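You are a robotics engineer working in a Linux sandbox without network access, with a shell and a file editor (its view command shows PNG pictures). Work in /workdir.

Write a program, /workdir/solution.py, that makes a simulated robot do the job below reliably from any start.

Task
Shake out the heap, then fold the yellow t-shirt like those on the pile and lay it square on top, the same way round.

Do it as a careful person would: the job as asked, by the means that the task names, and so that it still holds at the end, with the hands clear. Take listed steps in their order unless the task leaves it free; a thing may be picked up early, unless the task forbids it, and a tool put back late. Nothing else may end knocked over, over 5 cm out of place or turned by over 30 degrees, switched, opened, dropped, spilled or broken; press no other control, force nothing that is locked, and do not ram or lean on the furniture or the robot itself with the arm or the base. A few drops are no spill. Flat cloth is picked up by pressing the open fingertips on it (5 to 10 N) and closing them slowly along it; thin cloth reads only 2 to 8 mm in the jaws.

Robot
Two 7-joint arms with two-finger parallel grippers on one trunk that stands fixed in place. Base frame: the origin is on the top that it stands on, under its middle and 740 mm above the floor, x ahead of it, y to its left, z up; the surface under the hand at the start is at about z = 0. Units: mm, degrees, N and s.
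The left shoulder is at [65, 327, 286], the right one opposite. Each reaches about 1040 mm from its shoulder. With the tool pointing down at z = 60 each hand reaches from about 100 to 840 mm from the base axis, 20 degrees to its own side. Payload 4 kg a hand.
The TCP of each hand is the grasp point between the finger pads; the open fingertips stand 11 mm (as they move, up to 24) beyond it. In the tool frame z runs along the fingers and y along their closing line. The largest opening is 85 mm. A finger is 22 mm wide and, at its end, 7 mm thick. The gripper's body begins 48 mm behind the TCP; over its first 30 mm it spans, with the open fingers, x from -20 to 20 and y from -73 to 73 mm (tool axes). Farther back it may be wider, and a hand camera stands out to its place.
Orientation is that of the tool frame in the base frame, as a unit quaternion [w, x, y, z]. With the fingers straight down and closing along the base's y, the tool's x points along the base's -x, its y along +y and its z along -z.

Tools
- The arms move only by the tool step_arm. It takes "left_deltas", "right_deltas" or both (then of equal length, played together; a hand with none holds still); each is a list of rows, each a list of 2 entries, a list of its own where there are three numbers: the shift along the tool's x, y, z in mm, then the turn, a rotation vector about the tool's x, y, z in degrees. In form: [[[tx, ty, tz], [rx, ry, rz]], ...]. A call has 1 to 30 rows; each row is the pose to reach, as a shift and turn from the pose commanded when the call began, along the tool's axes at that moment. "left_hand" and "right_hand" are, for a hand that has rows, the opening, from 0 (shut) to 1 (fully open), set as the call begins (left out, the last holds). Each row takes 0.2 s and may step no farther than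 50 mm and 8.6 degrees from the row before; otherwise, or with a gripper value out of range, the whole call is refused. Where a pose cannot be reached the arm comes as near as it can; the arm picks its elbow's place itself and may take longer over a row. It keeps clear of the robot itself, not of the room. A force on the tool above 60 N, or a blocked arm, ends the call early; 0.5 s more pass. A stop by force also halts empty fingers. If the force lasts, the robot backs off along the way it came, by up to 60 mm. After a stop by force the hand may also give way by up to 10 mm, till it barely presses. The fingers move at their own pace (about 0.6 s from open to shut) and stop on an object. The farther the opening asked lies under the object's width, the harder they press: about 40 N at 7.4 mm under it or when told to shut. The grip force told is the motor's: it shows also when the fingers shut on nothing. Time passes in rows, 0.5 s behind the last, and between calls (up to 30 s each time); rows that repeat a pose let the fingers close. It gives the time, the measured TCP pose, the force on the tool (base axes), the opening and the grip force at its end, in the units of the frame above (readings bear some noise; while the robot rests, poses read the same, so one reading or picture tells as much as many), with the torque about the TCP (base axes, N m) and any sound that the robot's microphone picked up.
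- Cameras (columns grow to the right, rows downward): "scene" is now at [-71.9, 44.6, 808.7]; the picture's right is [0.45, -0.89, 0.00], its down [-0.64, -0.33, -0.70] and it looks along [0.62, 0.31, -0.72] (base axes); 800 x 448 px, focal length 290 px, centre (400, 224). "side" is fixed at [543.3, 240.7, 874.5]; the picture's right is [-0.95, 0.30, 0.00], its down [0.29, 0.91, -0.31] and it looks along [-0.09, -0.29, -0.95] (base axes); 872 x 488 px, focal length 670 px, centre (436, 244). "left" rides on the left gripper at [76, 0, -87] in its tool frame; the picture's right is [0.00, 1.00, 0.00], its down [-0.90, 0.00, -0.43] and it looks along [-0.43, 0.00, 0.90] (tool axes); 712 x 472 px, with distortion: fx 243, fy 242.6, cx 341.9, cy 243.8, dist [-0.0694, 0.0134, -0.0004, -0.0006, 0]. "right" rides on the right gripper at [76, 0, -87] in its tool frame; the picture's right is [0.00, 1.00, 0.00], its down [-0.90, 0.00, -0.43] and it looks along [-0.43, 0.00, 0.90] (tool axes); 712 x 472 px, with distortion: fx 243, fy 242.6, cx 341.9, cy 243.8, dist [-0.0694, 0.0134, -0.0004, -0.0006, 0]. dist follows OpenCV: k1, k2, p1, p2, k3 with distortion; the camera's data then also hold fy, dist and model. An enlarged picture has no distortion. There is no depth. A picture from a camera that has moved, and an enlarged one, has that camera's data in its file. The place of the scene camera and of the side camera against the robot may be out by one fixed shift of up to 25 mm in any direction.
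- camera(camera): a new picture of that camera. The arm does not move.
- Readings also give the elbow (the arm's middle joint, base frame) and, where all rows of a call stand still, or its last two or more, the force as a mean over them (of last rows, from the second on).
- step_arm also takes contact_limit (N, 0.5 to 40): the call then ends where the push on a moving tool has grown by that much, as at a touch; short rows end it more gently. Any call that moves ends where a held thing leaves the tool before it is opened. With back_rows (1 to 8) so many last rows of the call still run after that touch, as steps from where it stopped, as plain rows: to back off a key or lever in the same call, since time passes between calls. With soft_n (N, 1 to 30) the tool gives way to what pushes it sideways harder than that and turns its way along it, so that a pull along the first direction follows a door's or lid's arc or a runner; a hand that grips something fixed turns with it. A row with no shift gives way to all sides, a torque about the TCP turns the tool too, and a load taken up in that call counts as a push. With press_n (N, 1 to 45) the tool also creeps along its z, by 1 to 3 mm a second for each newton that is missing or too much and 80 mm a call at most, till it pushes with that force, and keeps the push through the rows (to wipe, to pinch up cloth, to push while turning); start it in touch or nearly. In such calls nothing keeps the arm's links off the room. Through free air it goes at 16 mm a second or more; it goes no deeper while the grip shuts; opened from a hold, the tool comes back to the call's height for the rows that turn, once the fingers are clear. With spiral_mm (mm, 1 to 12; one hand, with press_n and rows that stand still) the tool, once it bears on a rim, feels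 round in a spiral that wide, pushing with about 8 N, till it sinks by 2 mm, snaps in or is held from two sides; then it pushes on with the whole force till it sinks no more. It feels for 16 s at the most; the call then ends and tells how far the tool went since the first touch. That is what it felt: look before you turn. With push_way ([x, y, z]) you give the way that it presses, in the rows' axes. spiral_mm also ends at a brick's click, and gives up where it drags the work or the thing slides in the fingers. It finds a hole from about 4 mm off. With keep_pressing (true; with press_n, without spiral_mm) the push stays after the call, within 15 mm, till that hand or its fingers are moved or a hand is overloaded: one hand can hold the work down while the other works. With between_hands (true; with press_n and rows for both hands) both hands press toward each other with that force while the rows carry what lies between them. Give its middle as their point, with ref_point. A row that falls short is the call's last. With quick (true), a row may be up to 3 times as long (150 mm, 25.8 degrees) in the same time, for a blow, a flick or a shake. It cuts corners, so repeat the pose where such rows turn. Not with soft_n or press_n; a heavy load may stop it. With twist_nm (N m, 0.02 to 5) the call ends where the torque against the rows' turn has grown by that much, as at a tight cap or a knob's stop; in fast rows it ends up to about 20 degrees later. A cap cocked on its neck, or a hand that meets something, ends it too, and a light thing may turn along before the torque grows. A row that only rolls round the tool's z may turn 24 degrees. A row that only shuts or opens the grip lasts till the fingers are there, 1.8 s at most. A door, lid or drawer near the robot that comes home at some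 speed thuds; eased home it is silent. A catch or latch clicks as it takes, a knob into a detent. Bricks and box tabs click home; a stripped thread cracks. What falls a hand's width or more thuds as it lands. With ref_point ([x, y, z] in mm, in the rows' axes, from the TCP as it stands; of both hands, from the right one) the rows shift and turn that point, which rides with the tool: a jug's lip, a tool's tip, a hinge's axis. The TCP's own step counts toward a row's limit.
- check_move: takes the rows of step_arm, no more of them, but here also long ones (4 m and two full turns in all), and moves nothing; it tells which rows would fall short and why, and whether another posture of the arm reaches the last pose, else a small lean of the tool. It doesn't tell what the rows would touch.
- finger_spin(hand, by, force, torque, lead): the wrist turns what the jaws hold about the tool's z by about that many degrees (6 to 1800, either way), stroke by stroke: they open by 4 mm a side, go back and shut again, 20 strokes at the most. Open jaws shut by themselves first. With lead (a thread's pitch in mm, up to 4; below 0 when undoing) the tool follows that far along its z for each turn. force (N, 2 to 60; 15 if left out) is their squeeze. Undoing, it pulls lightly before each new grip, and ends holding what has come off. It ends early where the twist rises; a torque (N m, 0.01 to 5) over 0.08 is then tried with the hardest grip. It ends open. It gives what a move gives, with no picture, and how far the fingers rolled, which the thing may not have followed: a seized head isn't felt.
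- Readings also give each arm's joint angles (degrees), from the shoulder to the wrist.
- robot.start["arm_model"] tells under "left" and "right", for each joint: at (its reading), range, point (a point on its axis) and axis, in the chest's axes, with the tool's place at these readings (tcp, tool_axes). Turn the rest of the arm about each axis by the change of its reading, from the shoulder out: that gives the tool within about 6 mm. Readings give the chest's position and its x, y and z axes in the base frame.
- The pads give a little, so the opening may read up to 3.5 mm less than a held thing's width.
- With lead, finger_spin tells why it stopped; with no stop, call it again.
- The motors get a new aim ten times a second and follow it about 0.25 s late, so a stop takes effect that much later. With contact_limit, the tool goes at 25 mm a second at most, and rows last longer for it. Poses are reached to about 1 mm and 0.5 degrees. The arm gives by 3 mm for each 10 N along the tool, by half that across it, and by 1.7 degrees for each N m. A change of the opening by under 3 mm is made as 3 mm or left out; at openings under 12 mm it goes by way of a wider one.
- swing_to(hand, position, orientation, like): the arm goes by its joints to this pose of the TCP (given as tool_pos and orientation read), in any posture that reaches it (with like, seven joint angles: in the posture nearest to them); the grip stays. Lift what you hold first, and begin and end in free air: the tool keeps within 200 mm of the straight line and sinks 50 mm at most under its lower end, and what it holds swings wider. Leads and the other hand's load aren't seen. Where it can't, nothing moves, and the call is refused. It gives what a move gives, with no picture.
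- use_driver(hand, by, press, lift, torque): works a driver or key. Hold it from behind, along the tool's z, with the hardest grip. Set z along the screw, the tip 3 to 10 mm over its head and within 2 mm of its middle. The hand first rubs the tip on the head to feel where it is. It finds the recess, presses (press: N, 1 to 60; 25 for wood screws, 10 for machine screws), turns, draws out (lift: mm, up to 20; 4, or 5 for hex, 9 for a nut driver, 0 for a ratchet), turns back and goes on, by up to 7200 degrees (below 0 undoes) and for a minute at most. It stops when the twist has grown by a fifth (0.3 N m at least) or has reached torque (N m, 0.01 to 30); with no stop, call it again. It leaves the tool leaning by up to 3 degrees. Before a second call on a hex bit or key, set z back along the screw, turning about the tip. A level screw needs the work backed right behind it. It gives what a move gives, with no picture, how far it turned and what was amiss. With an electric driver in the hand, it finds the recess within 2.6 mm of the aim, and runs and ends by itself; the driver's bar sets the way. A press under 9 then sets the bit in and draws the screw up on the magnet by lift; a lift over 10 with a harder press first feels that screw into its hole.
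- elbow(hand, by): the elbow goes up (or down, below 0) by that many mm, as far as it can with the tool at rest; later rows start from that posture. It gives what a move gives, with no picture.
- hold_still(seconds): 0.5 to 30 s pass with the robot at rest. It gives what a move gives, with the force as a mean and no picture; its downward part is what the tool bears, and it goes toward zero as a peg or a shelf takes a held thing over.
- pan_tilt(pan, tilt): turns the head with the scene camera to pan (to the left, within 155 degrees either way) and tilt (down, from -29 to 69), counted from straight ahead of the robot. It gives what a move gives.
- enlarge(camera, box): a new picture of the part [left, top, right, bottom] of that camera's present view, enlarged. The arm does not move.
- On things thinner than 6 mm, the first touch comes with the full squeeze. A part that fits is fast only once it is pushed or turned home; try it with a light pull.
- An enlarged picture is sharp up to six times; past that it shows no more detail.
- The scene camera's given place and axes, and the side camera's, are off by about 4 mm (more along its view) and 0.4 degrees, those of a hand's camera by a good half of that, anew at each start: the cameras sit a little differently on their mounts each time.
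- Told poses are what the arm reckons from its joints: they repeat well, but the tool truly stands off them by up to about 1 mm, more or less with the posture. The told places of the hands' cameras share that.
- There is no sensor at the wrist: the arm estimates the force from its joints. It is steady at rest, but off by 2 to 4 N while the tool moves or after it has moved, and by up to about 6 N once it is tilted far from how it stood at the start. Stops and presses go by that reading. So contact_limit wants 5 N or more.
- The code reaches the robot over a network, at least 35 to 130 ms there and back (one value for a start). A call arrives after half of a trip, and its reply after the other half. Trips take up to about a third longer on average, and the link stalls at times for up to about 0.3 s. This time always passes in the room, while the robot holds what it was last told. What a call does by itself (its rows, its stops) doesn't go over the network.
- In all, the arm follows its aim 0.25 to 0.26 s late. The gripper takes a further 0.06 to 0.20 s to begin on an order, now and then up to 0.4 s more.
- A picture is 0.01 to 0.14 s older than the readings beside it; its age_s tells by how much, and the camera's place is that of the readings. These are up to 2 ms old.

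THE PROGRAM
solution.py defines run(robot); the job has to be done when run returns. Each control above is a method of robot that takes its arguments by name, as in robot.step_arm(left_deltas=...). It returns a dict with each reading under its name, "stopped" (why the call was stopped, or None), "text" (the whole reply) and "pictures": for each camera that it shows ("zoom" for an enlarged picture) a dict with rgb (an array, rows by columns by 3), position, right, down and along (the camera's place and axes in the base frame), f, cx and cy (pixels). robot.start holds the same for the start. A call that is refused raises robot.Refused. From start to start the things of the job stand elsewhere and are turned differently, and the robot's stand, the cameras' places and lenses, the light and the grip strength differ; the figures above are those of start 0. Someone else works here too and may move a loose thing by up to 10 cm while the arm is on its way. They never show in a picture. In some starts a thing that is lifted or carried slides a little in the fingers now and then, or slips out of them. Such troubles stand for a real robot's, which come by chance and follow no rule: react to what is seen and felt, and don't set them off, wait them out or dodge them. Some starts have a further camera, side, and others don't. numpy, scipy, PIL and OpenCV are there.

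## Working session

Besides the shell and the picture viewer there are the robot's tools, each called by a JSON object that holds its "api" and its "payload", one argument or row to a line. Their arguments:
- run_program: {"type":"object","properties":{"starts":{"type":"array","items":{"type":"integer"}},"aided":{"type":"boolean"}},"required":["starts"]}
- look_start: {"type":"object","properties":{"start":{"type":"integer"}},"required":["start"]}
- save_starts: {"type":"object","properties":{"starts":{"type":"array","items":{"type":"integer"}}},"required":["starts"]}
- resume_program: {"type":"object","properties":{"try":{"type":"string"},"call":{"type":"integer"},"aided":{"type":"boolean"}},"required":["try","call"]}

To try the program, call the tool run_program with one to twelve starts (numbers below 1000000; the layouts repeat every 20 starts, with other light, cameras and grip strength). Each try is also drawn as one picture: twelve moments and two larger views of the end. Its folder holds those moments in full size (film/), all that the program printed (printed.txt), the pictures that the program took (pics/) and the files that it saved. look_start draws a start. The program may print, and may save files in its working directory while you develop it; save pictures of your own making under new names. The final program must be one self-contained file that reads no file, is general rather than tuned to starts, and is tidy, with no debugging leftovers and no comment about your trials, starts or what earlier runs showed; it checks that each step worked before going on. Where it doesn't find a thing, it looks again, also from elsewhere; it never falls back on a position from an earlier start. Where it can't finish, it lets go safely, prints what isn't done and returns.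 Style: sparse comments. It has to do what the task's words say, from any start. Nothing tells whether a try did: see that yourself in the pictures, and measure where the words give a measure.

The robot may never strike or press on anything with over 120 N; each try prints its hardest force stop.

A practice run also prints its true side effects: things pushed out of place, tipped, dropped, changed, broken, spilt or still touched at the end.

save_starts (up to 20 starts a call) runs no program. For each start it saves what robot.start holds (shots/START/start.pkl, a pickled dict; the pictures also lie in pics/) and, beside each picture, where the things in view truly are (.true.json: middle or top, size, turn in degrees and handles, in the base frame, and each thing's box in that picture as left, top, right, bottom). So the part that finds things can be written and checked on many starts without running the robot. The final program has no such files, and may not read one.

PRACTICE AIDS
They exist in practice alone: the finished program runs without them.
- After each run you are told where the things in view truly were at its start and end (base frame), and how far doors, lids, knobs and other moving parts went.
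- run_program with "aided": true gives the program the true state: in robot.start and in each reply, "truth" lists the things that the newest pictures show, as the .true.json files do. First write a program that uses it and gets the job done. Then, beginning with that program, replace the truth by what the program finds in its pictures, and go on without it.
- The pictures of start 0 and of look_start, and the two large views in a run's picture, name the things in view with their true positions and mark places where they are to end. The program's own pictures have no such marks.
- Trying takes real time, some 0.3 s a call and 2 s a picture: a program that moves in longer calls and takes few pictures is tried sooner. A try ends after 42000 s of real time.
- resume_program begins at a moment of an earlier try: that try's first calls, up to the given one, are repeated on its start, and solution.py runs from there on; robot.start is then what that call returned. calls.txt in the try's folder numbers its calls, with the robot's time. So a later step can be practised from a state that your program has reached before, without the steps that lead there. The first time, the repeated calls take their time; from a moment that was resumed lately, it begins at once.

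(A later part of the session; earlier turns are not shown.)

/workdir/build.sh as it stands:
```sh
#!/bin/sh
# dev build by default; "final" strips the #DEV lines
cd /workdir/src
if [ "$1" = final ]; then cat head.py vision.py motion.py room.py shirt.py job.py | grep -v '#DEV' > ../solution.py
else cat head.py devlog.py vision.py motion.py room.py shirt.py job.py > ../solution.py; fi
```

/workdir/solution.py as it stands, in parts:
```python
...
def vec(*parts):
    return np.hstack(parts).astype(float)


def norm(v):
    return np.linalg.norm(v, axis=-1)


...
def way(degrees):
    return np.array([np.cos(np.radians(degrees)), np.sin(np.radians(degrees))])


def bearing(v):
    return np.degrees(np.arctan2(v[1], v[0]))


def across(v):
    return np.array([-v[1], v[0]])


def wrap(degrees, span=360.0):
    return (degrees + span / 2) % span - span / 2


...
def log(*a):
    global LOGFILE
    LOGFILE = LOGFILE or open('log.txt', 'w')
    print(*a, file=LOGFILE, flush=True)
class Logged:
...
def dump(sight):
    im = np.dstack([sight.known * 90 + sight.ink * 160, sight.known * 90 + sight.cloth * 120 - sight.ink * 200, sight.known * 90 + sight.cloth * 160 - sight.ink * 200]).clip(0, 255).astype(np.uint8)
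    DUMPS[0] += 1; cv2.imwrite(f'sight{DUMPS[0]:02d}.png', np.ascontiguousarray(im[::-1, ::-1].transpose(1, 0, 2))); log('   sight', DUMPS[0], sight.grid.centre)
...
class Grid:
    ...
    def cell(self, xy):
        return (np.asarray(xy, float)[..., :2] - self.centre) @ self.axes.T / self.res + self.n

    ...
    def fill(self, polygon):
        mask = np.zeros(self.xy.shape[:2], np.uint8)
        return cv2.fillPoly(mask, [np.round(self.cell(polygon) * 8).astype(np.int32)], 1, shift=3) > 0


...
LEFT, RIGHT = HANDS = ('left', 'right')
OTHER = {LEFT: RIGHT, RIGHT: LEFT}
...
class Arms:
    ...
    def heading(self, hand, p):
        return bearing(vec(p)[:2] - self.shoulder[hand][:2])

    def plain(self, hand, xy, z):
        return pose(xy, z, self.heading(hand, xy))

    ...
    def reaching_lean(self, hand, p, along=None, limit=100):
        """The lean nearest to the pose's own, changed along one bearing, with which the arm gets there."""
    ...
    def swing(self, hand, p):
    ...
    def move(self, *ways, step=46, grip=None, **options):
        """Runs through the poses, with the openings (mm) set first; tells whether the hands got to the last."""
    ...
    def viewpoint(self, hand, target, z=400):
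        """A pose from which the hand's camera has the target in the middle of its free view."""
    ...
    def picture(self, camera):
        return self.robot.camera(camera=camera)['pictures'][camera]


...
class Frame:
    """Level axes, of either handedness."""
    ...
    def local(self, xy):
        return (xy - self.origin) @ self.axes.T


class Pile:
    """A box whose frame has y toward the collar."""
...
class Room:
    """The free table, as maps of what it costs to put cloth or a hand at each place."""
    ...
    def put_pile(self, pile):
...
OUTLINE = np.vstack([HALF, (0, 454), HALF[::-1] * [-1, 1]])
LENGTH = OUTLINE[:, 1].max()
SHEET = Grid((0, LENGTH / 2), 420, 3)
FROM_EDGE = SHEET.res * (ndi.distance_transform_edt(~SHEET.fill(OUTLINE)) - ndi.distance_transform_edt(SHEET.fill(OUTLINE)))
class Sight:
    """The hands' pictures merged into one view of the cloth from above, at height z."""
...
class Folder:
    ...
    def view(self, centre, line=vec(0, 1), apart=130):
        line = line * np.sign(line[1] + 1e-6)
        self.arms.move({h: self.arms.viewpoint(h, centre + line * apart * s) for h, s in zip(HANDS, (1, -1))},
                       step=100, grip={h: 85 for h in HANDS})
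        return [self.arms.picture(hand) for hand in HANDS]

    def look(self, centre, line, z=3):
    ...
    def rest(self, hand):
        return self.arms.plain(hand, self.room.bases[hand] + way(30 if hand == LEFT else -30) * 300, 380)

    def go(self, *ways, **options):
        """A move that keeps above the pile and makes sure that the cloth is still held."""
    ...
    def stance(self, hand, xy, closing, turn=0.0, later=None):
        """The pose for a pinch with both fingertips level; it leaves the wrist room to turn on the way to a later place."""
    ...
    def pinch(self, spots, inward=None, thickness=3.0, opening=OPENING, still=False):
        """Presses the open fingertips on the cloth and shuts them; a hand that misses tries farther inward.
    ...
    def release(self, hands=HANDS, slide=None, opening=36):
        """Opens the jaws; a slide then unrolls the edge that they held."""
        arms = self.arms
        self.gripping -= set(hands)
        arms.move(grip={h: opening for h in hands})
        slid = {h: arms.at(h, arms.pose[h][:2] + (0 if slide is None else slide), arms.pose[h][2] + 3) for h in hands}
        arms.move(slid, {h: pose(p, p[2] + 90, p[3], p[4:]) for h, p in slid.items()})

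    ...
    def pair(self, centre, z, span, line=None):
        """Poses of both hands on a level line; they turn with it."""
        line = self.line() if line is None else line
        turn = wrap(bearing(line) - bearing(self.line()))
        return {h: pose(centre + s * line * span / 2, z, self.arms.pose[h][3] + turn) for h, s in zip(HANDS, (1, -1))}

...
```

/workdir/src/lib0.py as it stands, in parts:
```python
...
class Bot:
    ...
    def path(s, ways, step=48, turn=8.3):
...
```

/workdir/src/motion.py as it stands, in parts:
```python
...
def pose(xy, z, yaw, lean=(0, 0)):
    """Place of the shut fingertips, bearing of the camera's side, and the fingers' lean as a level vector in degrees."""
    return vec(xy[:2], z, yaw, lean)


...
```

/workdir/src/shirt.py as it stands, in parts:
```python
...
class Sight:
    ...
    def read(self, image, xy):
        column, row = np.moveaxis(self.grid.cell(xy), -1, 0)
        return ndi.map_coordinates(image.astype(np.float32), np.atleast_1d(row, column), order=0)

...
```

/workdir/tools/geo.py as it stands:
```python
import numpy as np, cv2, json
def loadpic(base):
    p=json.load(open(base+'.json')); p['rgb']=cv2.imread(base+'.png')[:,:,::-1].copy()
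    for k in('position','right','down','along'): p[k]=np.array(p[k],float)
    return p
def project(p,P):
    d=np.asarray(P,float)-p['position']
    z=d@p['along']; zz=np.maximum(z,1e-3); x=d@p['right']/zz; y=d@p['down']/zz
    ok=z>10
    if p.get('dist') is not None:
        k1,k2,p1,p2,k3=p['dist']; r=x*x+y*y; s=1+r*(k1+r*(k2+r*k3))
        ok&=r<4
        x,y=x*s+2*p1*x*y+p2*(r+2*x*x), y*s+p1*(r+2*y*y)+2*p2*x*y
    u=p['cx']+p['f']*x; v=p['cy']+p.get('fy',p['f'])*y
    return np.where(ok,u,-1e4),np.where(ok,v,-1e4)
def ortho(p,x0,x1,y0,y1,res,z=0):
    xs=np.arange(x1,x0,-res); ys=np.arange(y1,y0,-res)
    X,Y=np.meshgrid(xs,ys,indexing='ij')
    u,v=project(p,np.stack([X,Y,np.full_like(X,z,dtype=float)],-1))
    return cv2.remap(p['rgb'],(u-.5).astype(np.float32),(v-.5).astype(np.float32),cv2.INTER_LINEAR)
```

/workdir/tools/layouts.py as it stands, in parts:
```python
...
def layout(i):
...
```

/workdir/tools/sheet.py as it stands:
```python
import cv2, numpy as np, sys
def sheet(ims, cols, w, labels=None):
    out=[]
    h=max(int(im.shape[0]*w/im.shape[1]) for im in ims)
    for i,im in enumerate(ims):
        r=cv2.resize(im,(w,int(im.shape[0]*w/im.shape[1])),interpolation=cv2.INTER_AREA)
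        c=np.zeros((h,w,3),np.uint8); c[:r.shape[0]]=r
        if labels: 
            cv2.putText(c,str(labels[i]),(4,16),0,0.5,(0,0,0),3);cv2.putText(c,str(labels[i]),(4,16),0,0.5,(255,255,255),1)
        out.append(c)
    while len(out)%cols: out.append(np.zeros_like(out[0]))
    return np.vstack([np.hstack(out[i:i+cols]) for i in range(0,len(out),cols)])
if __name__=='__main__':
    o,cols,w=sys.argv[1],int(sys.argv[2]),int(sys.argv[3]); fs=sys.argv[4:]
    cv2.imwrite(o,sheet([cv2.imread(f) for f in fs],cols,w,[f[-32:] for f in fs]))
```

```bash
cd /workdir && ls runs/007_start0 runs/007_start0/pics | head -120; sed -n 75,100p runs/007_start0/calls.txt | cut -c1-200
```

```text
runs/007_start0:
calls.txt
film
film.png
log.txt
pics
printed.txt
sight01.png
sight02.png
sight03.png
sight04.png
sight05.png
sight06.png
solution.py

runs/007_start0/pics:
000_left.json
000_left.png
000_right.json
000_right.png
000_scene.json
000_scene.png
000_side.json
000_side.png
006_scene.json
006_scene.png
008_left.json
008_left.png
009_right.json
009_right.png
011_left.json
011_left.png
012_right.json
012_right.png
015_right.json
015_right.png
022_scene.json
022_scene.png
024_scene.json
024_scene.png
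026_scene.json
026_scene.png
027_left.json
027_left.png
034_scene.json
034_scene.png
039_scene.json
039_scene.png
041_scene.json
041_scene.png
043_scene.json
043_scene.png
044_right.json
044_right.png
051_scene.json
051_scene.png
053_scene.json
053_scene.png
055_scene.json
055_scene.png
057_scene.json
057_scene.png
062_scene.json
062_scene.png
067_left.json
067_left.png
068_right.json
068_right.png
075_scene.json
075_scene.png
076_left.json
076_left.png
077_right.json
077_right.png
079_scene.json
079_scene.png
081_scene.json
081_scene.png
083_scene.json
083_scene.png
085_scene.json
085_scene.png
087_scene.json
087_scene.png
089_scene.json
089_scene.png
093_left.json
093_left.png
094_right.json
094_right.png
101_scene.json
101_scene.png
102_left.json
102_left.png
103_right.json
103_right.png
105_scene.json
105_scene.png
107_scene.json
107_scene.png
109_scene.json
109_scene.png
111_scene.json
111_scene.png
114_scene.json
114_scene.png
116_scene.json
116_scene.png
117_left.json
117_left.png
118_right.json
118_right.png
122_left.json
122_left.png
123_right.json
123_right.png
130_scene.json
130_scene.png
131_left.json
131_left.png
75 112.4 s camera
76 114.0 s step_arm
77 114.1 s camera
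78 118.1 s step_arm
79 118.2 s camera
80 120.2 s step_arm
81 121.5 s step_arm
82 124.1 s step_arm
83 124.2 s camera
84 124.3 s camera
85 127.1 s step_arm
86 129.7 s step_arm
87 130.7 s step_arm
88 132.5 s step_arm
89 133.3 s step_arm
90 133.4 s camera
91 133.5 s camera
92 133.6 s camera
93 136.6 s step_arm
94 136.7 s camera
95 139.0 s step_arm
96 139.1 s camera
97 142.5 s step_arm
98 142.6 s camera
99 144.5 s step_arm
100 144.6 s camera
```

```bash
cd /workdir && cat tools/layouts.py tools/env.py; python - <<'E'
import pickle,json,glob,numpy as np
s=pickle.load(open('shots/0/start.pkl','rb')); print(s.keys()); print(s['arm_model']['left'])
f=glob.glob('shots/0/pics/*scene*.true.json')[0]; print(open(f).read()[:2500])
E
tail -5 runs/007_start0/log.txt | cut -c1-400
```

```text
import json,numpy as np
TAB={0:(659,535),1:(762,477),2:(812,382),3:(717,390),4:(470,529),5:(462,527),6:(527,767),7:(710,424),8:(470,537),9:(770,377),10:(775,479),11:(720,429),12:(662,532),13:(712,437),14:(462,532),15:(663,530),16:(477,662),17:(462,537),18:(708,382),19:(815,332)}
def layout(i):
    T={}
    import glob
    for f in glob.glob(f'/workdir/shots/{i}/pics/000_*.true.json'):
        for t in json.load(open(f))['things']: T[tuple(t['centre'])]=t
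    heap=[t for t in T.values() if 'own_corners' in t][0]
    piles=sorted([t for t in T.values() if 'yaw' in t],key=lambda t:-t['centre'][2])
    return TAB[i],heap,piles
import sys,pickle,json,time,glob,re; sys.path.insert(0,'/workdir/tools')
from sheet import sheet
from geo import loadpic
import os
exec(''.join(open(f'/workdir/src/{f}.py').read() for f in ('head','vision','motion','room','shirt') if os.path.exists(f'/workdir/src/{f}.py')))
np.set_printoptions(precision=0, suppress=True, linewidth=200)
def top(pic,g,z=3):
    rgb,seen=sample(pic,g.at(z)); rgb[~seen]=0; return rgb[:,:,::-1].copy()
dict_keys(['stopped', 'text', 'time', 'left_tool_pos', 'left_orientation', 'left_ft_force', 'left_moment', 'left_grip_width', 'left_grip_force', 'left_joint angles', 'left_elbow', 'right_tool_pos', 'right_orientation', 'right_ft_force', 'right_moment', 'right_grip_width', 'right_grip_force', 'right_joint angles', 'right_elbow', 'chest position', 'chest axes', 'head pan, tilt', 'pictures', 'arm_model'])
{'at': [122.46, -43.04, 72.24, 91.64, 41.44, 100.83, 133.16], 'range': [[-175.0, 175.0], [-126.0, 126.0], [-175.0, 175.0], [2.0, 145.0], [-175.0, 175.0], [-117.0, 117.0], [-175.0, 175.0]], 'point': [[60.0, 330.0, -128.3], [64.5, 327.1, 0.0], [147.0, 444.8, 153.8], [220.0, 563.3, 311.7], [356.3, 411.5, 354.9], [427.5, 335.6, 374.7], [427.3, 335.6, 207.2]], 'axis': [[0.0, 0.0, -1.0], [0.8438, -0.5367, 0.0], [0.3663, 0.5759, 0.7309], [0.6309, 0.4236, -0.65], [0.6732, -0.7154, 0.1872], [0.7282, 0.6854, 0.0003], [-0.0003, 0.0007, -1.0]], 'slides': [False, False, False, False, False, False, False], 'tcp': [427.3, 335.7, 65.2], 'tool_axes': [[-1.0, -0.0019, 0.0003], [-0.0019, 1.0, 0.0007], [-0.0003, 0.0007, -1.0]]}
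{"time_s": 0.0, "things": [{"name": "yellow t-shirt", "centre": [623.0, 85.0, 35.0], "corners": [[743.0, 129.0, 4.0], [527.0, 145.0, 11.0], [510.0, 43.0, 7.0], [666.0, 3.0, 10.0]], "top_z": 128.0, "own_corners": [[676.0, 146.0, 2.0], [643.0, 75.0, 1.0], [535.0, 133.0, 1.0], [717.0, 88.0, 3.0]], "lies_open": 0.18, "neck": [525.0, 44.0, 2.0], "box": [452, 221, 509, 278]}, {"name": "folded yellow t-shirt", "centre": [329.0, 371.0, 31.0], "size": [215.0, 244.0, 21.0], "yaw": 59.0, "tilt": 0, "foot_top_z": [21.0, 41.0], "box": [322, 242, 409, 319]}, {"name": "folded yellow t-shirt", "centre": [322.0, 368.0, 10.0], "size": [215.0, 244.0, 21.0], "yaw": 57.0, "tilt": 0, "foot_top_z": [-2.0, 22.0], "box": [326, 284, 410, 323]}]}
  #128 camera left truth [[354, -190, 2], [262, -81, 20], [482, 172, 7], [616, 75, 8]] [568, 211, 2] 0.53 38.0
  #129 camera right truth [[354, -190, 2], [262, -81, 20], [482, 172, 7], [616, 75, 8]] [568, 211, 2] 0.53 38.0
   sight 6 [437.  56.]
   rectangle [-117. -107.] [117. 108.] [ 1. -1.] [225. 441.] [ 7. 20.  3.]
LOST the sides are not folded straight
```

```bash
cd /workdir && cat tools/sim.py
```

```text
"Kinematic robot + crude cloth + renderer: for logic and reach tests only."
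import sys,numpy as np,cv2; sys.path[:0]=['/workdir','/workdir/tools']
import solution as S
from mock import Mock,Refused,Rot
from layouts import layout
class Sim(Mock):
    def __init__(s,i,slips=()):
        super().__init__(i%20); s.rng=np.random.default_rng(i); s.slips=list(slips); s.start.pop('truth')
        (a,b),heap,piles=layout(i%20); m=i%20 in(6,16)
        s.N=np.array([S.way(45+90*k) for k in range(4)]); s.o=S.vec(a,900 if m else 800-b,800-a if m else 900,b)
        p=piles[0]; s.pile=S.Pile(*p['centre'][:2],p['yaw']+90,202,230,36)
        r=17.2; gx,gy=np.meshgrid(np.arange(-16,16),np.arange(0,28)); cells=[(x,y) for x,y in zip(gx.ravel(),gy.ravel()) if cv2.pointPolygonTest(S.OUTLINE.astype(np.float32),(float((x+.5)*r),float((y+.5)*r)),False)>0]
        idx={}; s.Q=np.array([[idx.setdefault((x+i_,y+j),len(idx)) for i_,j in((0,0),(1,0),(1,1),(0,1))] for x,y in cells])
        s.M=np.array(list(idx),float)*r
        E={tuple(sorted((q[i_],q[j]))) for q in s.Q for i_,j in((0,1),(1,2),(2,3),(3,0),(0,2),(1,3))}; s.E=np.array(list(E)); s.L=S.norm(s.M[s.E[:,0]]-s.M[s.E[:,1]])
        s.deg=np.bincount(s.E.ravel())[:,None]; c=s.M[s.Q].mean(1); s.ink=(np.abs(c[:,0])<45)&(c[:,1]>240)&(c[:,1]<335)&(np.arange(len(c))%2==0)
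        ang=s.rng.uniform(0,6.3); R=np.array([[np.cos(ang),np.sin(ang)],[-np.sin(ang),np.cos(ang)]]); P=(s.M-s.rng.uniform((-100,120),(100,350)))@R
        tri=lambda v,w:np.abs((v+w)%(4*w)-2*w)-w
        s.X=np.c_[tri(P,72)+heap['centre'][:2],np.full(len(P),2.)]; s.V=np.zeros_like(s.X); s.stamp=s.rng.random(len(P))*.01; s.held={}; s.heap=True; s.film=[]; s.cheat=True; s.hung=False; s.pending=None
        s.base={c:s.start['pictures'][c] for c in('scene','left','right')}; s.rays={}
    def support(s,X): return np.where((s.o-X[:,:2]@s.N.T).min(1)>0,np.where((s.pile.distance(X[:,:2])<0),36,0),-740)+2.
    def tipframe(s,h):
        p,R,_,_=s.A[h].fk(s.q[h]); return p+R[:,2]*24,R
    def cloth(s,T,prev):
        if s.heap and not s.held: return
        n=max(1,int(T*40)); dt=T/n; now={h:s.tipframe(h) for h in s.held}; a,b=s.E.T; N=len(s.X)
        for k in range(1,n+1):
            X0=s.X; s.V*=.88; s.V[:,2]-=9810*dt; X=X0+s.V*dt+np.c_[np.zeros((N,2)),s.rng.random(N)*.3]
            sup=s.support(X0); sup=np.where((X0[:,2]<-12),-738,sup)
            pins={h:(lambda f:f(prev.get(h,now[h]))*(1-k/n)+f(now[h])*k/n)(lambda t:t[0]+s.held[h][1]@t[1].T) for h in s.held}
            for it in range(10):
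                for h,(ids,off,d,near) in s.held.items():
                    v=X-pins[h][near]; l=S.norm(v)+1e-9; X-=v*np.maximum(1-d*1.01/l,0)[:,None]; X[ids]=pins[h]
                v=X[b]-X[a]; l=S.norm(v)+1e-9; c=v*((1-s.L/l)*np.where(l>s.L,1,.35))[:,None]
                X+=np.stack([np.bincount(a,c[:,j],N)-np.bincount(b,c[:,j],N) for j in range(3)],1)/s.deg*1.3
                low=X[:,2]<sup; X[:,2]=np.maximum(X[:,2],sup)
            con=X[:,2]<sup+1.5; dx=X[:,:2]-X0[:,:2]; l=S.norm(dx)+1e-9; X[con,:2]-=(dx*np.minimum(1,3/l)[:,None])[con]
            for h,(ids,off,d,near) in s.held.items():
                v=X-pins[h][near]; l=S.norm(v)+1e-9; X-=v*np.maximum(1-d*1.01/l,0)[:,None]; X[ids]=pins[h]
            s.V=(X-X0)/dt; s.V[con,:2]*=.3; s.X=X; s.stamp[X[:,2]>sup+7]=s.t+dt*k
    def close(s,h,w):
        t,R=s.tipframe(h); loc=(s.X-t)@R
        ids=np.flatnonzero((np.abs(loc[:,0])<13)&(np.abs(loc[:,1])<w/2+2)&(loc[:,2]<(70 if s.heap else 16))&(loc[:,2]>-30))
        if not len(ids): s.w[h]=0.; return
        if s.heap: ids=ids[np.argsort(-s.stamp[ids])[:1]]; s.heap=False
        off=np.c_[loc[ids,0],loc[ids,1]*.1,-np.maximum(w/2-np.abs(loc[ids,1]),0)]
        D=S.norm(s.M[:,None]-s.M[ids]); s.held[h]=(ids,off,D.min(1),D.argmin(1)); s.w[h]=4.
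        S.log('      mock grip',h,s.M[ids].mean(0),len(ids))
    def ideal(s,laid=False):
        hs=list(s.held); m=[s.M[s.held[h][0]].mean(0) for h in hs]; t=[s.tipframe(h)[0] for h in hs]; d=s.M-m[0]
        if len(hs)==1:
            r=S.norm(d); th=np.arctan2(d[:,1],d[:,0]); s.X=t[0]+np.c_[.15*r*np.cos(5*th),.15*r*np.sin(3*th),-.97*r]
        else:
            u=S.unit(m[1]-m[0]); a=d@u; b=d@S.across(u); U=S.unit(t[1]-t[0]); n=np.cross(U,S.UP)
            s.hung=not laid; s.stamp[:]=s.t; t0=(t[0]+t[1])/2-U*S.norm(m[1]-m[0])/2
            if laid: bb=b*np.sign(b.mean()); bb=np.where(bb.min()>-75,bb+15,np.abs(bb)); s.X=t0+a[:,None]*U+bb[:,None]*n*np.sign((s.X-t0).mean(0)@n); s.X[:,2]=s.support(s.X).clip(0); s.pending=s.X.copy(); s.stamp+=.001*np.sign(b)*-np.sign(b.mean())
            else: s.X=t0+a[:,None]*U-np.abs(b)[:,None]*S.UP+np.sign(b)[:,None]*n*3
        s.X[:,2]=np.maximum(s.X[:,2],2); s.V[:]=0
    def taut(s):
        if len(s.held)<2: return -1e9
        return S.norm(s.tipframe('left')[0]-s.tipframe('right')[0])-s.held['left'][2][s.held['right'][0]].min()
    def step_arm(s,**kw):
        hs=[h for h in s.A if h+'_deltas' in kw]; n=len(kw[hs[0]+'_deltas']); assert 1<=n<=30
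        k=3 if kw.get('quick') else 1; txt=''; stop=None
        assert not(kw.get('quick') and ('press_n' in kw or 'contact_limit' in kw))
        base={h:s.A[h].fk(s.q[h])[:2] for h in hs}; prev={h:(np.zeros(3),Rot.identity()) for h in hs}; shut=[]
        for h in s.A:
            if h+'_hand' in kw:
                assert h in hs and 0<=kw[h+'_hand']<=1
                if kw[h+'_hand']==0: shut.append(h)
                else: s.w[h]=85*kw[h+'_hand']; s.held.pop(h,None)
        if 'contact_limit' in kw and len(s.held)==2 and s.cheat:
            s.cheat=False; sg=s.rng.choice([-1,1])
            for h,x in zip(list(s.held),(sg,-sg)):
                ids=np.array([S.norm(s.M-(x*240,327)).argmin()]); D=S.norm(s.M[:,None]-s.M[ids]); s.held[h]=(ids,np.zeros((1,3)),D.min(1),D.argmin(1))
        for h in shut:
            if h not in s.held: s.close(h,s.w[h])
        for i in range(n):
            dt=.2; was={h:s.tipframe(h) for h in s.held}
            for h in hs:
                t,r=kw[h+'_deltas'][i]; t=np.array(t); r=Rot.from_rotvec(r,degrees=True); d=np.linalg.norm(t-prev[h][0])
                if d>50*k or np.degrees((prev[h][1].inv()*r).magnitude())>8.6*k: raise Refused(f'row {i} {d} {np.degrees((prev[h][1].inv()*r).magnitude())}')
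                if 'contact_limit' in kw: dt=max(dt,d/25)
                prev[h]=(t,r); p,R=base[h]; q0=s.q[h].copy(); q=q0.copy(); q[2]*=.8
                q,e=s.A[h].ik(p+R@t,Rot.from_matrix(R)*r,q); dt=max(dt,np.degrees(np.abs(q-q0)).max()/60); s.q[h]=q
                if e>3: txt+=f'\n{h} short row {i} by {e:.0f} q {np.degrees(q).round()}'
                tip=s.tipframe(h)[0]
                if s.pile.distance(tip[:2])<14 and tip[2]<40 or tip[2]<-6: txt+=f'\n{h} HITS at {tip}'
            s.cloth(min(dt,.3),was); s.t+=dt
            if any(s.tipframe(h)[0][2]>25 for h in s.held): s.pending=None
            d,m=s.sep()
            if (d<0 or m<0) and 'close' not in txt: txt+=f'\nrow {i} close: arms {d:.0f} mast {m:.0f}'
            if 'contact_limit' in kw and s.taut()>-22: stop='touch'; s.ideal(); break
            if s.taut()>90: txt+=f'\nTORN {s.taut():.0f}'; s.held.pop('left'); s.w['left']=0.
            if s.slips and s.t>s.slips[0] and s.held: s.slips.pop(0); h=s.rng.choice(list(s.held)); s.held.pop(h); s.w[h]=0.; stop='left the tool'; break
        if len(s.held)==1 and s.tipframe(next(iter(s.held)))[0][2]>380: s.ideal()
        if len(s.held)==2 and s.hung and max(s.tipframe(h)[0][2] for h in s.held)<15: s.ideal(True)
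        if txt: s.bad.append((round(s.t),txt))
        s.cloth(.5,{}); s.t+=.5; L=s.read(txt); L['stopped']=stop; return L
    def check_move(s,**kw):
        q0=dict(s.q); base={h:s.A[h].fk(s.q[h])[:2] for h in s.A}; bad=False
        for i in range(len(kw['left_deltas'])):
            for h in s.A:
                t,r=kw[h+'_deltas'][i]; p,R=base[h]; q=s.q[h].copy(); q[2]*=.8
                s.q[h],e=s.A[h].ik(p+R@t,Rot.from_matrix(R)*Rot.from_rotvec(r,degrees=True),q); bad|=e>3
            bad|=min(s.sep())<0
        s.q=q0; return {'text':'short' if bad else 'every row is in reach'}
    def render(s,pic,cam):
        H,W=pic['rgb'].shape[:2]
        if cam not in s.rays:
            uv=np.stack(np.meshgrid(np.arange(W)+.5,np.arange(H)+.5),-1).reshape(-1,1,2).astype(np.float32)
            K=np.array([[pic['f'],0,pic['cx']],[0,pic.get('fy',pic['f']),pic['cy']],[0,0,1]]); s.rays[cam]=cv2.undistortPoints(uv,K,np.array([0]*5 if pic.get('dist') is None else pic['dist'],float)).reshape(H,W,2)
        r=s.rays[cam]; C=np.array(pic['position']); D=r[...,:1]*pic['right']+r[...,1:]*pic['down']+pic['along']; at=lambda z:C[:2]+D[...,:2]*((z-C[2])/np.minimum(D[...,2:],-1e-3))
        im=np.where(((s.o-at(0)@s.N.T).min(-1)>0)[...,None],[200,203,200],s.rng.normal(0,12,(H,W,1))+[150,125,130]).clip(0,255).astype(np.uint8)
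        for z in(8,22,36): im[s.pile.distance(at(z))<0]=(235,175,40)
        l=s.pile.frame.local(at(36)); im[(S.norm(l-(0,-50))<32)&(np.sin(l[...,0]/3)>0)]=(150,140,100)
        u,v=S.project(pic,s.X); P=s.X[s.Q]; nrm=np.cross(P[:,2]-P[:,0],P[:,3]-P[:,1]); front=((C-P[:,0])*nrm).sum(1)>0
        for j in np.argsort(np.maximum(P[:,:,2].mean(1)-s.support(P[:,0])-7,0)*1e3+s.stamp[s.Q].max(1)):
            q=s.Q[j]
            if u[q].min()<-2000 or P[j,0,2]<-100: continue
            cv2.fillConvexPoly(im,(np.c_[u[q]-.5,v[q]-.5]*8).astype(np.int32),(130,130,110) if front[j] and s.ink[j] else (240,180,42) if front[j] else (232,172,40),8,3)
        im[S.own_gripper(pic)]=30; return cv2.GaussianBlur(im,(0,0),.7)
    def camera(s,camera):
        pic=dict(s.base[camera])
        if s.pending is not None: s.X=s.pending; s.pending=None
        for k in('position','right','down','along'): pic[k]=np.array(pic[k],float)
        if camera!='scene':
            p,R,_,_=s.A[camera].fk(s.q[camera]); pic.update(position=p+R@[76,0,-87],right=R@[0,1,0],down=R@[-.903,0,-.43],along=R@[-.43,0,.903])
        pic['rgb']=s.render(pic,camera)
        if camera!='right':
            top=dict(position=S.vec(380,100,1500),right=S.vec(0,-1,0),down=S.vec(-1,0,0),along=S.vec(0,0,-1),f=380,cx=150,cy=130,rgb=np.zeros((260,300,3),np.uint8)); s.film.append((round(s.t),s.render(top,'top')[...,::-1]))
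        return {'pictures':{camera:pic},'text':''}
if __name__=='__main__':
    import os,traceback; from sheet import sheet
    for a in sys.argv[1:]:
        i,*slips=map(int,a.split(',')); os.makedirs(f'/tmp/m{i}',exist_ok=True); os.chdir(f'/tmp/m{i}'); S.LOGFILE=None; S.DUMPS[0]=0; S.GIVE_UP=125; S.SNAP=False; m=Sim(i,slips)
        try: S.run(m)
        except Exception: traceback.print_exc(limit=-4)
        cv2.imwrite('film.png',sheet([f for _,f in m.film],6,300,[t for t,_ in m.film])); l=m.pile.frame.local(m.X[:,:2])
        print(i,'t',round(m.t),'box',l.min(0),l.max(0),'neck',l[S.norm(m.M-(0,450)).argmin()],[x.strip() for x in open('log.txt') if 'LOST' in x],str(m.bad)[:400],flush=True)
```

```bash
cd /workdir && cat > /tmp/k1.py <<'E'
import sys,pickle; sys.path[:0]=['/workdir','/workdir/tools']
import solution as S, numpy as np
from layouts import layout
class R: start=pickle.load(open('/workdir/shots/0/start.pkl','rb'))
A=S.Arms(R)
def d(h,xy,z=55):
    p=A.plain(h,xy,z); l=A.reaching_lean(h,p); b=A.shoulder[h][:2]; o=A.shoulder[S.OTHER[h]][:2]
    return f"{h[0]}{S.norm(xy-b):4.0f}/{A.heading(h,xy):4.0f}/o{S.norm(xy-o):3.0f}/l{'--' if l is None else round(l@S.way(A.heading(h,xy))):>3}"
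for i in range(20):
    t,heap,piles=layout(i); p=piles[0]; F=S.Pile(*p['centre'][:2],p['yaw']+90,203,228,41).frame
    print(i,t,p['centre'][:2],p['yaw']+90)
    for s in(1,-1): print('   H',s,d('left',F(s*88,80)),d('right',F(s*88,-100)))
    print('   T  ',d('left',F(85,-100)),d('right',F(-85,-100)),' start',d('left',F(85,120),290),d('right',F(-85,120),290))
E
python /tmp/k1.py
```

```text
0 (659, 535) [329.0, 371.0] 149.0
   H 1 l 292/  33/o854/l  0 r 828/  61/o405/l 21
   H -1 l 155/   3/o685/l-19 r 652/  62/o321/l  0
   T   l 403/   9/o825/l  0 r 655/  62/o322/l  0  start l 274/  40/o862/l  0 r 701/  80/o126/l 12
1 (762, 477) [354.0, 420.0] 140.0
   H 1 l 357/  36/o916/l  0 r 866/  60/o437/l 28
   H -1 l 191/  23/o755/l-12 r 694/  63/o317/l  0
   T   l 435/  12/o863/l  0 r 697/  63/o318/l  0  start l 346/  42/o929/l  0 r 776/  79/o179/l 24
2 (812, 382) [350.0, 575.0] 125.0
   H 1 l 480/  49/o1069/l  0 r 969/  64/o471/l 50
   H -1 l 312/  57/o936/l  0 r 820/  70/o297/l 20
   T   l 468/  27/o967/l  0 r 823/  70/o300/l 20  start l 488/  53/o1092/l  0 r 967/  81/o331/l 56
3 (717, 390) [267.0, 421.0] 117.0
   H 1 l 321/  39/o898/l  0 r 776/  65/o333/l 12
   H -1 l 153/  53/o788/l-20 r 646/  74/o178/l  0
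   T   l 331/   7/o774/l  0 r 648/  74/o180/l  0  start l 329/  46/o925/l  0 r 823/  85/o177/l 31
4 (470, 529) [188.0, 134.0] 108.0
   H 1 l 209/ -26/o597/l -8 r 465/  59/o358/l  0
   H -1 l 148/ -82/o513/l-20 r 350/  78/o327/l  0
   T   l 357/ -48/o462/l  0 r 352/  77/o327/l  0  start l 181/ -18/o628/l  0 r 552/  89/o109/l  0
5 (462, 527) [219.0, 154.0] 129.0
   H 1 l 186/ -18/o627/l-13 r 545/  58/o352/l  0
   H -1 l 174/ -77/o493/l-16 r 383/  66/o345/l  0
   T   l 351/ -35/o543/l  0 r 386/  66/o344/l  0  start l 152/ -11/o648/l  0 r 524/  88/o137/l  0
6 (527, 767) [583.0, -187.0] 55.0
   H 1 l 814/ -38/o660/l 18 r 538/   1/o843/l  0
   H -1 l 638/ -39/o560/l  0 r 409/  16/o675/l  0
   T   l 840/ -50/o535/l 23 r 411/  16/o678/l  0  start l 810/ -35/o689/l 29 r 597/  29/o640/l  0
7 (710, 424) [282.0, 391.0] 127.0
   H 1 l 302/  36/o873/l  0 r 779/  63/o354/l 12
   H -1 l 126/  35/o739/l-25 r 625/  70/o224/l  0
   T   l 352/   5/o776/l  0 r 628/  70/o225/l  0  start l 301/  44/o895/l  0 r 770/  84/o134/l 23
8 (470, 537) [214.0, 202.0] 137.0
   H 1 l 156/  -3/o669/l-19 r 601/  61/o316/l  0
   H -1 l 142/ -76/o524/l-22 r 433/  67/o309/l  0
   T   l 315/ -25/o598/l  0 r 436/  67/o309/l  0  start l 125/   7/o687/l  0 r 552/  89/o109/l  0
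9 (770, 377) [315.0, 524.0] 130.0
   H 1 l 413/  49/o1009/l  0 r 919/  65/o424/l 38
   H -1 l 241/  56/o870/l -3 r 764/  71/o259/l 10
   T   l 421/  24/o917/l  0 r 766/  71/o262/l 10  start l 418/  55/o1030/l  0 r 898/  83/o257/l 44
10 (775, 479) [364.0, 379.0] 111.0
   H 1 l 390/  23/o890/l  0 r 773/  57/o422/l 12
   H -1 l 214/  26/o777/l -8 r 639/  66/o269/l  0
   T   l 419/  -2/o770/l  0 r 641/  66/o271/l  0  start l 391/  29/o917/l  0 r 811/  77/o224/l 29
11 (720, 429) [283.0, 461.0] 114.0
   H 1 l 362/  42/o940/l  0 r 812/  65/o352/l 18
   H -1 l 201/  57/o836/l-10 r 689/  75/o183/l  0
   T   l 349/  12/o810/l  0 r 691/  74/o186/l  0  start l 373/  48/o969/l  0 r 872/  84/o228/l 39
12 (662, 532) [331.0, 280.0] 115.0
   H 1 l 323/  11/o786/l  0 r 681/  55/o406/l  0
   H -1 l 158/  -5/o664/l-18 r 536/  64/o293/l  0
   T   l 404/ -15/o679/l  0 r 538/  64/o295/l  0  start l 312/  18/o811/l  0 r 698/  78/o145/l 12
13 (712, 437) [296.0, 412.0] 105.0
   H 1 l 351/  31/o894/l  0 r 753/  63/o347/l  8
   H -1 l 189/  46/o807/l-13 r 647/  74/o181/l  0
   T   l 344/   1/o751/l  0 r 649/  74/o183/l  0  start l 362/  37/o926/l  0 r 845/  82/o215/l 35
14 (462, 532) [215.0, 146.0] 141.0
   H 1 l 162/ -24/o613/l-18 r 561/  59/o339/l  0
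   H -1 l 205/ -79/o460/l-10 r 388/  63/o362/l  0
   T   l 339/ -32/o558/l  0 r 391/  63/o361/l  0  start l 123/ -20/o628/l  0 r 486/  89/o175/l  0
15 (663, 530) [308.0, 315.0] 127.0
   H 1 l 289/  21/o808/l  0 r 725/  59/o381/l  4
   H -1 l 130/  -2/o669/l-24 r 565/  65/o280/l  0
   T   l 379/  -7/o722/l  0 r 567/  65/o281/l  0  start l 277/  28/o829/l  0 r 698/  81/o112/l 11
16 (477, 662) [447.0, -184.0] 48.0
   H 1 l 721/ -45/o527/l  2 r 386/   2/o753/l  0
   H -1 l 545/ -47/o459/l  0 r 286/  27/o587/l  0
   T   l 750/ -59/o384/l  8 r 287/  27/o590/l  0  start l 716/ -42/o560/l 14 r 499/  36/o546/l  0
17 (462, 537) [234.0, 157.0] 143.0
   H 1 l 172/ -18/o627/l-16 r 584/  58/o347/l  0
   H -1 l 203/ -74/o468/l-10 r 409/  61/o364/l  0
   T   l 347/ -28/o581/l  0 r 412/  61/o363/l  0  start l 133/ -14/o640/l  0 r 492/  87/o171/l  0
18 (708, 382) [347.0, 447.0] 139.0
   H 1 l 370/  40/o940/l  0 r 884/  62/o436/l 32
   H -1 l 198/  31/o782/l-10 r 713/  65/o305/l  2
   T   l 434/  15/o881/l  0 r 716/  65/o307/l  2  start l 362/  46/o954/l  0 r 804/  80/o193/l 28
19 (815, 332) [286.0, 562.0] 123.0
   H 1 l 431/  54/o1039/l  0 r 927/  68/o405/l 40
   H -1 l 274/  67/o918/l  0 r 788/  75/o230/l 14
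   T   l 402/  29/o924/l  0 r 790/  75/o233/l 15  start l 444/  59/o1065/l  0 r 951/  85/o300/l 54
```

```bash
cd /workdir && python - <<'E'
import pickle
s=pickle.load(open('shots/0/start.pkl','rb'))
open('src/expbase.py','w').write(f'''
MODEL = {s['arm_model']!r}
def setup(robot):
    global SNAP
    SNAP = False
    robot = Logged(robot); robot.start = dict(robot.start); robot.start['arm_model'] = MODEL; robot.start['chest position'] = {list(s['chest position'])!r}
    f = Folder(robot); f.room = Room((np.array([way(45 + 90 * k) for k in range(4)]), vec(658, 268, 664, 530)), f.arms)
    f.room.put_pile(Pile(329, 371, 149, 203, 228, 41)); f.width = 208; f.handed = -1; f.watch_pile = lambda pics: None
    return f
def snap(f, *cams):
    for c in cams or ('scene', 'side'):
        try: f.arms.picture(c)
        except KeyError: pass
def field(*polygons):
    m = np.any([SHEET.fill(p) for p in polygons], 0)
    return SHEET.res * (ndi.distance_transform_edt(~m) - ndi.distance_transform_edt(m))
def fit(sight, dist, guess):
    rim = sight.rim[::3]; side = np.sign(guess.x @ across(guess.y))
    frame = lambda p: Frame(p[:2], side * across(way(p[2])), way(p[2]))
    misfit = lambda p: ndi.map_coordinates(dist, SHEET.cell(frame(p).local(rim)).T[::-1], order=1, mode='nearest')
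    p = vec(guess.origin, bearing(guess.y))
    for scale in (25, 6): p = optimize.least_squares(misfit, p, loss='cauchy', f_scale=scale, max_nfev=30).x
    log('fit', p, np.percentile(np.abs(misfit(p)), [50, 90]))
    return frame(p)
def axes(origin, heading): return Frame(vec(origin), way(heading - 90), way(heading))
HALVED = field(np.maximum(OUTLINE - (0, LENGTH / 2), (-999, 0)), np.array([(172, 0), (172, 235), (-172, 235), (-172, 0)]))
''')
E
cat > src/xh.py <<'E'
def run(robot):
    f = setup(robot); arms = f.arms
    sight = Sight([arms.picture(h) for h in HANDS], f.room, (470, 10), 3); dump(sight)
    F = fit(sight, FROM_EDGE, axes((292, -115), 35))
    lay = Frame(200 * way(45) + 315 * way(-45), way(45), way(135))
    spots = {h: f.stance(h, F(-s * 140, 235), bearing(F.y), 10, lay(19, s * 140)) for h, s in zip(HANDS, (1, -1))}
    f.pinch(spots, {LEFT: F.x, RIGHT: -F.x}); snap(f, 'left', 'side')
    f.go(f.pair(F(0, 235), 200, f.span()), f.pair(lay(270, 0), 280, f.span(), lay.y)); snap(f)
    f.lay(lay, {LEFT: (19, 140), RIGHT: (19, -140)}, 235); snap(f, 'side', 'left')
    f.release(slide=-lay.x * 40)
    sight = f.look(lay(120, 0), lay.y, 6); snap(f)
    G = fit(sight, HALVED, axes(lay.origin, 45))
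    P = f.room.pile.frame; z0 = 41
    ys = {LEFT: 197, RIGHT: 17}
    turn = wrap(bearing(P.y) - bearing(G.y))
    spots = {h: f.stance(h, G(104, y), bearing(G.x), turn, P(85, y - 117)) for h, y in ys.items()}
    f.pinch(spots, {LEFT: -G.y, RIGHT: G.y}, thickness=6); snap(f, 'left', 'right', 'side')
    span = f.span()
    f.go(f.pair(G(0, 107), 250, span), f.pair(G(-60, 107), 430, span)); snap(f)
    line = f.line(); here = G(-60, 107); there = P(60, -10)
    f.go(*[f.pair(here + (there - here) * k, 430, span, way(bearing(line) + turn * k)) for k in np.linspace(0, 1, 7)[1:]]); snap(f)
    at = lambda x, z: f.pair(P(x, -10), z0 + z, span)
    f.go(at(60, 350), at(-40, 255), step=35); snap(f)
    f.go(at(-115, 170), step=35); snap(f)
    f.go(at(-20, 105), step=35); snap(f)
    last = at(85, 21); last[LEFT][4:] = -P.x * 25
    f.go(at(60, 38), last, step=30); snap(f, 'scene', 'side', 'left', 'right')
    arms.move({h: arms.at(h, z=z0 + 14) for h in HANDS})
    f.release(slide=P.x * 40, opening=30); snap(f)
    arms.move({RIGHT: f.rest(RIGHT)}, step=100)
    for aside in (-110, 110):
        arms.move({LEFT: arms.viewpoint(LEFT, P.origin + aside * way(arms.heading(LEFT, P.origin) + 90), 340)}, step=100, grip={LEFT: 85}); snap(f, 'left')
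    snap(f)
E
cat > exp.sh <<'E'
#!/bin/sh
cd /workdir; ./build.sh; cat src/expbase.py src/$1.py >> solution.py
E
chmod +x exp.sh; ./exp.sh xh
cat > tools/simx.py <<'E'
"runs an experiment file from the flat state of 007_start0 in the mock"
import sys,os,numpy as np,cv2,traceback; sys.path[:0]=['/workdir','/workdir/tools']
import solution as S; from sim import Sim; from sheet import sheet
os.makedirs('/tmp/mx',exist_ok=True); os.chdir('/tmp/mx'); m=Sim(0); m.cheat=False; m.heap=False
F=S.axes((292,-115),35); m.X=np.c_[F.origin+m.M@F.axes,np.full(len(m.M),2.)]
f=S.Folder(m); f.room=S.Room((m.N,m.o),f.arms); f.room.put_pile(m.pile)
for h in S.HANDS: f.arms.swing(h,f.arms.plain(h,f.arms.shoulder[h][:2]+(270,0),420))
f.view(S.vec(470,10),F.x); m.start.update(f.arms.now); t=m.t; m.base['side']=m.base['scene']
cam=m.camera; m.camera=lambda camera: {'pictures':{}} if camera=='side' else cam(camera)
try: S.run(m)
except Exception: traceback.print_exc(limit=-4)
cv2.imwrite('film.png',sheet([f for _,f in m.film],6,300,[t for t,_ in m.film])); print(round(m.t-t),m.bad)
E
python tools/simx.py; cut -c1-230 /tmp/mx/log.txt | grep -v camera
```

```text
43 [(24, '\nrow 5 close: arms -17 mast 239'), (25, '\nrow 0 close: arms -22 mast 238'), (26, '\nrow 0 close: arms -22 mast 238'), (27, '\nrow 0 close: arms -22 mast 238'), (28, '\nrow 0 close: arms -22 mast 238'), (31, '\nrow 0 close: arms -22 mast 238'), (35, '\nrow 0 close: arms -24 mast 230'), (37, '\nrow 4 close: arms -4 mast 162'), (38, '\nrow 0 close: arms -18 mast 158'), (39, '\nrow 0 close: arms -22 mast 157'), (41, '\nrow 0 close: arms -17 mast 154')]
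   sight 1 [470.  10.]
fit [ 293. -115.   35.] [3. 7.]
  #3 t=8.8 pinch 6 L[405. 135. 264.] F[0. 0. 0.] w38.0 q[23. 15. -8. 98.  2. 68. 23.] R[566. -94. 264.] F[0. 0. 0.] w38.0 q[ 28.  36.   7.  64.  -4.  80. -77.]  
  #4 t=10.5 pinch 6 L[404. 135.  28.] F[0. 0. 0.] w38.0 q[ 27.  38.  -3. 116.   4.  26.  22.] R[566. -94.  28.] F[0. 0. 0.] w38.0 q[ 27.  51.   3.  82.  -3.  47. -77.]  
  #5 t=11.4 pinch 2 L[404. 135.  28.] F[0. 0. 0.] w38.0 q[ 27.  38.  -3. 116.   4.  26.  22.] R[566. -94.  28.] F[0. 0. 0.] w38.0 q[ 26.  51.   3.  82.  -3.  47. -78.]  
      mock grip left [-138.  232.] 2
      mock grip right [138. 232.] 2
  #6 t=12.5 pinch 3 L[404. 135.  28.] F[0. 0. 0.] w4.0 q[ 28.  38.  -2. 116.   4.  26.  22.] R[566. -94.  28.] F[0. 0. 0.] w4.0 q[ 26.  51.   2.  82.  -2.  47. -78.]  
  #7 t=13.2 pinch 1 L[404. 135.  34.] F[0. 0. 0.] w4.0 q[ 28.  37.  -2. 116.   3.  27.  22.] R[566. -94.  34.] F[0. 0. 0.] w4.0 q[ 26.  50.   2.  82.  -2.  48. -78.]  
  #10 t=15.6  9 L[456. 208. 304.] F[0. 0. 0.] w4.0 q[19. 15.  3. 90. -1. 76. 29.] R[651.   9. 304.] F[0. 0. 0.] w4.0 q[ 30.  51.  -0.  28.   0.  92. -75.]  
  #13 t=16.3 lay 1 L[481. 233. 270.] F[0. 0. 0.] w4.0 q[15. 19.  4. 91. -1. 70. 33.] R[675.  33. 270.] F[0. 0. 0.] w4.0 q[ 30.  54.  -0.  29.  -0.  86. -75.]  
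  #14 t=18.7 lay 9 L[279.  32.  34.] F[0. 0. 0.] w4.0 q[ 53.  35.  -0. 121.   0.  24.  -9.] R[ 477. -167.   34.] F[0. 0. 0.] w4.0 q[ 20.  41.  -1. 106.   1.  34. -67.]  
  #17 t=19.4 release 1 L[279.  32.  34.] F[0. 0. 0.] w36.0 q[ 53.  35.  -0. 121.   0.  24.  -9.] R[ 477. -167.   34.] F[0. 0. 0.] w36.0 q[ 21.  41.  -1. 106.   1.  34. -67.]  
  #18 t=20.5 release 3 L[250.   3. 127.] F[0. 0. 0.] w36.0 q[ 60.  24.   0. 115.  -0.  42. -14.] R[ 448. -195.  127.] F[0. 0. 0.] w36.0 q[ 18.  27.  -1. 108.   1.  44. -65.]  
  #19 t=22.0 look/view 5 L[305. 137. 424.] F[0. 0. 0.] w85.0 q[47. -5.  8. 90.  1. 89. -1.] R[ 482. -118.  424.] F[0. 0. 0.] w85.0 q[ 18.  18. -14.  64.   5.  92.  -3.]  
   sight 2 [449.   4.]
fit [393. -91.  44.] [ 8. 49.]
  #24 t=24.3 pinch 7 L[606. -28. 264.] F[0. 0. 0.] w38.0 q[ 32.  54.  -3.  30.   3.  96. 102.] R[ 478. -154.  264.] F[0. 0. 0.] w38.0 q[18. 22. -7. 87.  3. 71. 19.]  NOTE ['row 5 close: arms -17 mast 239']
  #25 t=26.0 pinch 6 L[607. -28.  31.] F[0. 0. 0.] w38.0 q[ 32.  62.  -2.  54.   2.  63. 102.] R[ 478. -154.   31.] F[0. 0. 0.] w38.0 q[ 21.  42.  -3. 105.   4.  34.  18.]  NOTE ['row 0 close: arms -22 mast 238']
  #26 t=26.9 pinch 2 L[607. -28.  31.] F[0. 0. 0.] w38.0 q[ 32.  62.  -1.  54.   1.  63. 102.] R[ 478. -154.   31.] F[0. 0. 0.] w38.0 q[ 21.  42.  -3. 105.   3.  34.  19.]  NOTE ['row 0 close: arms -22 mast 238']
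      mock grip left [158. 267.] 10
      mock grip right [144. 233.] 11
  #27 t=28.0 pinch 3 L[607. -28.  31.] F[0. 0. 0.] w4.0 q[ 33.  62.  -1.  54.   1.  63. 102.] R[ 478. -154.   31.] F[0. 0. 0.] w4.0 q[ 21.  42.  -2. 105.   3.  34.  19.]  NOTE ['row 0 close: arms -22 mast 238']
  #28 t=28.7 pinch 1 L[607. -28.  37.] F[0. 0. 0.] w4.0 q[ 33.  62.  -1.  54.   1.  64. 102.] R[ 478. -154.   37.] F[0. 0. 0.] w4.0 q[ 21.  41.  -2. 104.   3.  35.  19.]  NOTE ['row 0 close: arms -22 mast 238']
  #32 t=31.4  11 L[492.  90. 454.] F[0. 0. 0.] w4.0 q[ 29.  26.  -0.  46.   0. 106. 107.] R[364. -36. 454.] F[0. 0. 0.] w4.0 q[ 42.  16.  -3.  60.   1. 104.  -0.]  NOTE ['row 0 close: arms -22 mast 238']
  #35 t=35.5  18 L[292. 464. 454.] F[0. 0. 0.] w4.0 q[-14.  -6.  14.  85.   2. 101.  59.] R[438. 358. 448.] F[0. 0. 0.] w4.0 q[59. 44. -6. 29.  6. 68. 86.]  NOTE ['row 0 close: arms -24 mast 230']
  #38 t=37.2  6 L[240. 378. 320.] F[0. 0. 0.] w4.0 q[-16. -17.  -0. 118.  -0.  79.  46.] R[392. 280. 320.] F[0. 0. 0.] w4.0 q[61. 50. -3. 29.  3. 89. 87.]  NOTE ['row 4 close: arms -4 mast 162']
  #41 t=38.5  4 L[201. 314. 235.] F[0. 0. 0.] w4.0 q[-12. -20. -12. 135.  -4.  64.  34.] R[356. 221. 235.] F[0. 0. 0.] w4.0 q[61. 48. -2. 46.  2. 86. 87.]  NOTE ['row 0 close: arms -18 mast 158']
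  #44 t=39.8  4 L[250. 395. 170.] F[0. 0. 0.] w4.0 q[-16.  -2.   3. 138.   0.  44.  50.] R[403. 300. 170.] F[0. 0. 0.] w4.0 q[61. 62. -1. 29.  1. 83. 87.]  NOTE ['row 0 close: arms -22 mast 157']
  #47 t=41.9  8 L[309. 494.  84.] F[0. 0. 0.] w4.0 q[-40.  36.   1. 111. -10.  58.  79.] R[454. 385.  84.] F[0. 0. 0.] w4.0 q[61. 71. -0. 28.  0. 61. 88.]  NOTE ['row 0 close: arms -17 mast 154']
  #52 t=42.6  1 L[309. 494.  77.] F[0. 0. 0.] w4.0 q[-40.  37.   1. 111. -10.  57.  80.] R[454. 385.  78.] F[0. 0. 0.] w4.0 q[61. 71. -0. 28.  0. 60. 88.]  
  #53 t=43.3 release 1 L[309. 494.  77.] F[0. 0. 0.] w30.000000000000004 q[-40.  37.   1. 111. -10.  57.  80.] R[455. 385.  78.] F[0. 0. 0.] w30.000000000000004 q[61. 71. -0. 28.  0. 60. 88.]  
  #54 t=44.4 release 3 L[330. 528. 170.] F[0. 0. 0.] w30.000000000000004 q[-42.  31.   2.  98.  -8.  75.  78.] R[473. 416. 169.] F[0. 0. 0.] w30.000000000000004 q[61. 65. -0. 29.  0. 55. 88.]  
  #57 t=47.6  12 R[ 319. -480.  403.] F[0. 0. 0.] w30.000000000000004 q[10. -4. 37. 92.  2. 91. -2.]  
  #58 t=49.3  4 L[293. 274. 364.] F[0. 0. 0.] w85.0 q[-14. -14. -19. 107.  -5.  82.   9.]  
  #60 t=50.4  3 L[266. 452. 364.] F[0. 0. 0.] w85.0 q[-28. -13.   2. 107.   0.  82.  -0.]  
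```

```bash
cd /workdir && python - <<'E'
s=open('src/xh.py').read()
s=s.replace("spots = {h: f.stance(h, G(104, y), bearing(G.x), turn, P(85, y - 117)) for h, y in ys.items()}","spots = {h: pose(G(104, y), 0, bearing(G.y)) for h, y in ys.items()}")
open('src/xh.py','w').write(s)
E
./exp.sh xh; python tools/simx.py
```

```text
44 []
```

{"api": "resume_program", "payload": {
  "try": "007_start0",
  "call": 82,
  "aided": true
}}

```text
start 0: the program ran to its end; ended at 184 s after 63 calls; force stops 0; side effects: none; picture: runs/008_start0/film.png
truly, at the start (base frame, mm): yellow t-shirt middle [623.0, 85.0, 35.0], its own corners (two of the hem, then the upper outer ends) [[676.0, 146.0, 2.0], [643.0, 75.0, 1.0], [535.0, 133.0, 1.0], [717.0, 88.0, 3.0]], the middle of its top edge [525.0, 44.0, 2.0], 18% lying open; folded yellow t-shirt middle [329.0, 371.0, 31.0], turned 59.0 degrees; folded yellow t-shirt middle [322.0, 368.0, 10.0], turned 57.0 degrees
truly, at the end (base frame, mm): yellow t-shirt middle [348.0, 373.0, 56.0], its own corners (two of the hem, then the upper outer ends) [[274.0, 448.0, 44.0], [247.0, 444.0, 44.0], [307.0, 339.0, 52.0], [339.0, 404.0, 42.0]], the middle of its top edge [236.0, 422.0, 51.0], 27% lying open; folded yellow t-shirt middle [329.0, 371.0, 31.0], turned 59.0 degrees; folded yellow t-shirt middle [322.0, 368.0, 10.0], turned 57.0 degrees
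```

```bash
ls /workdir/runs | tail -3
```

```text
007_start4
007_start7
008_start0
```

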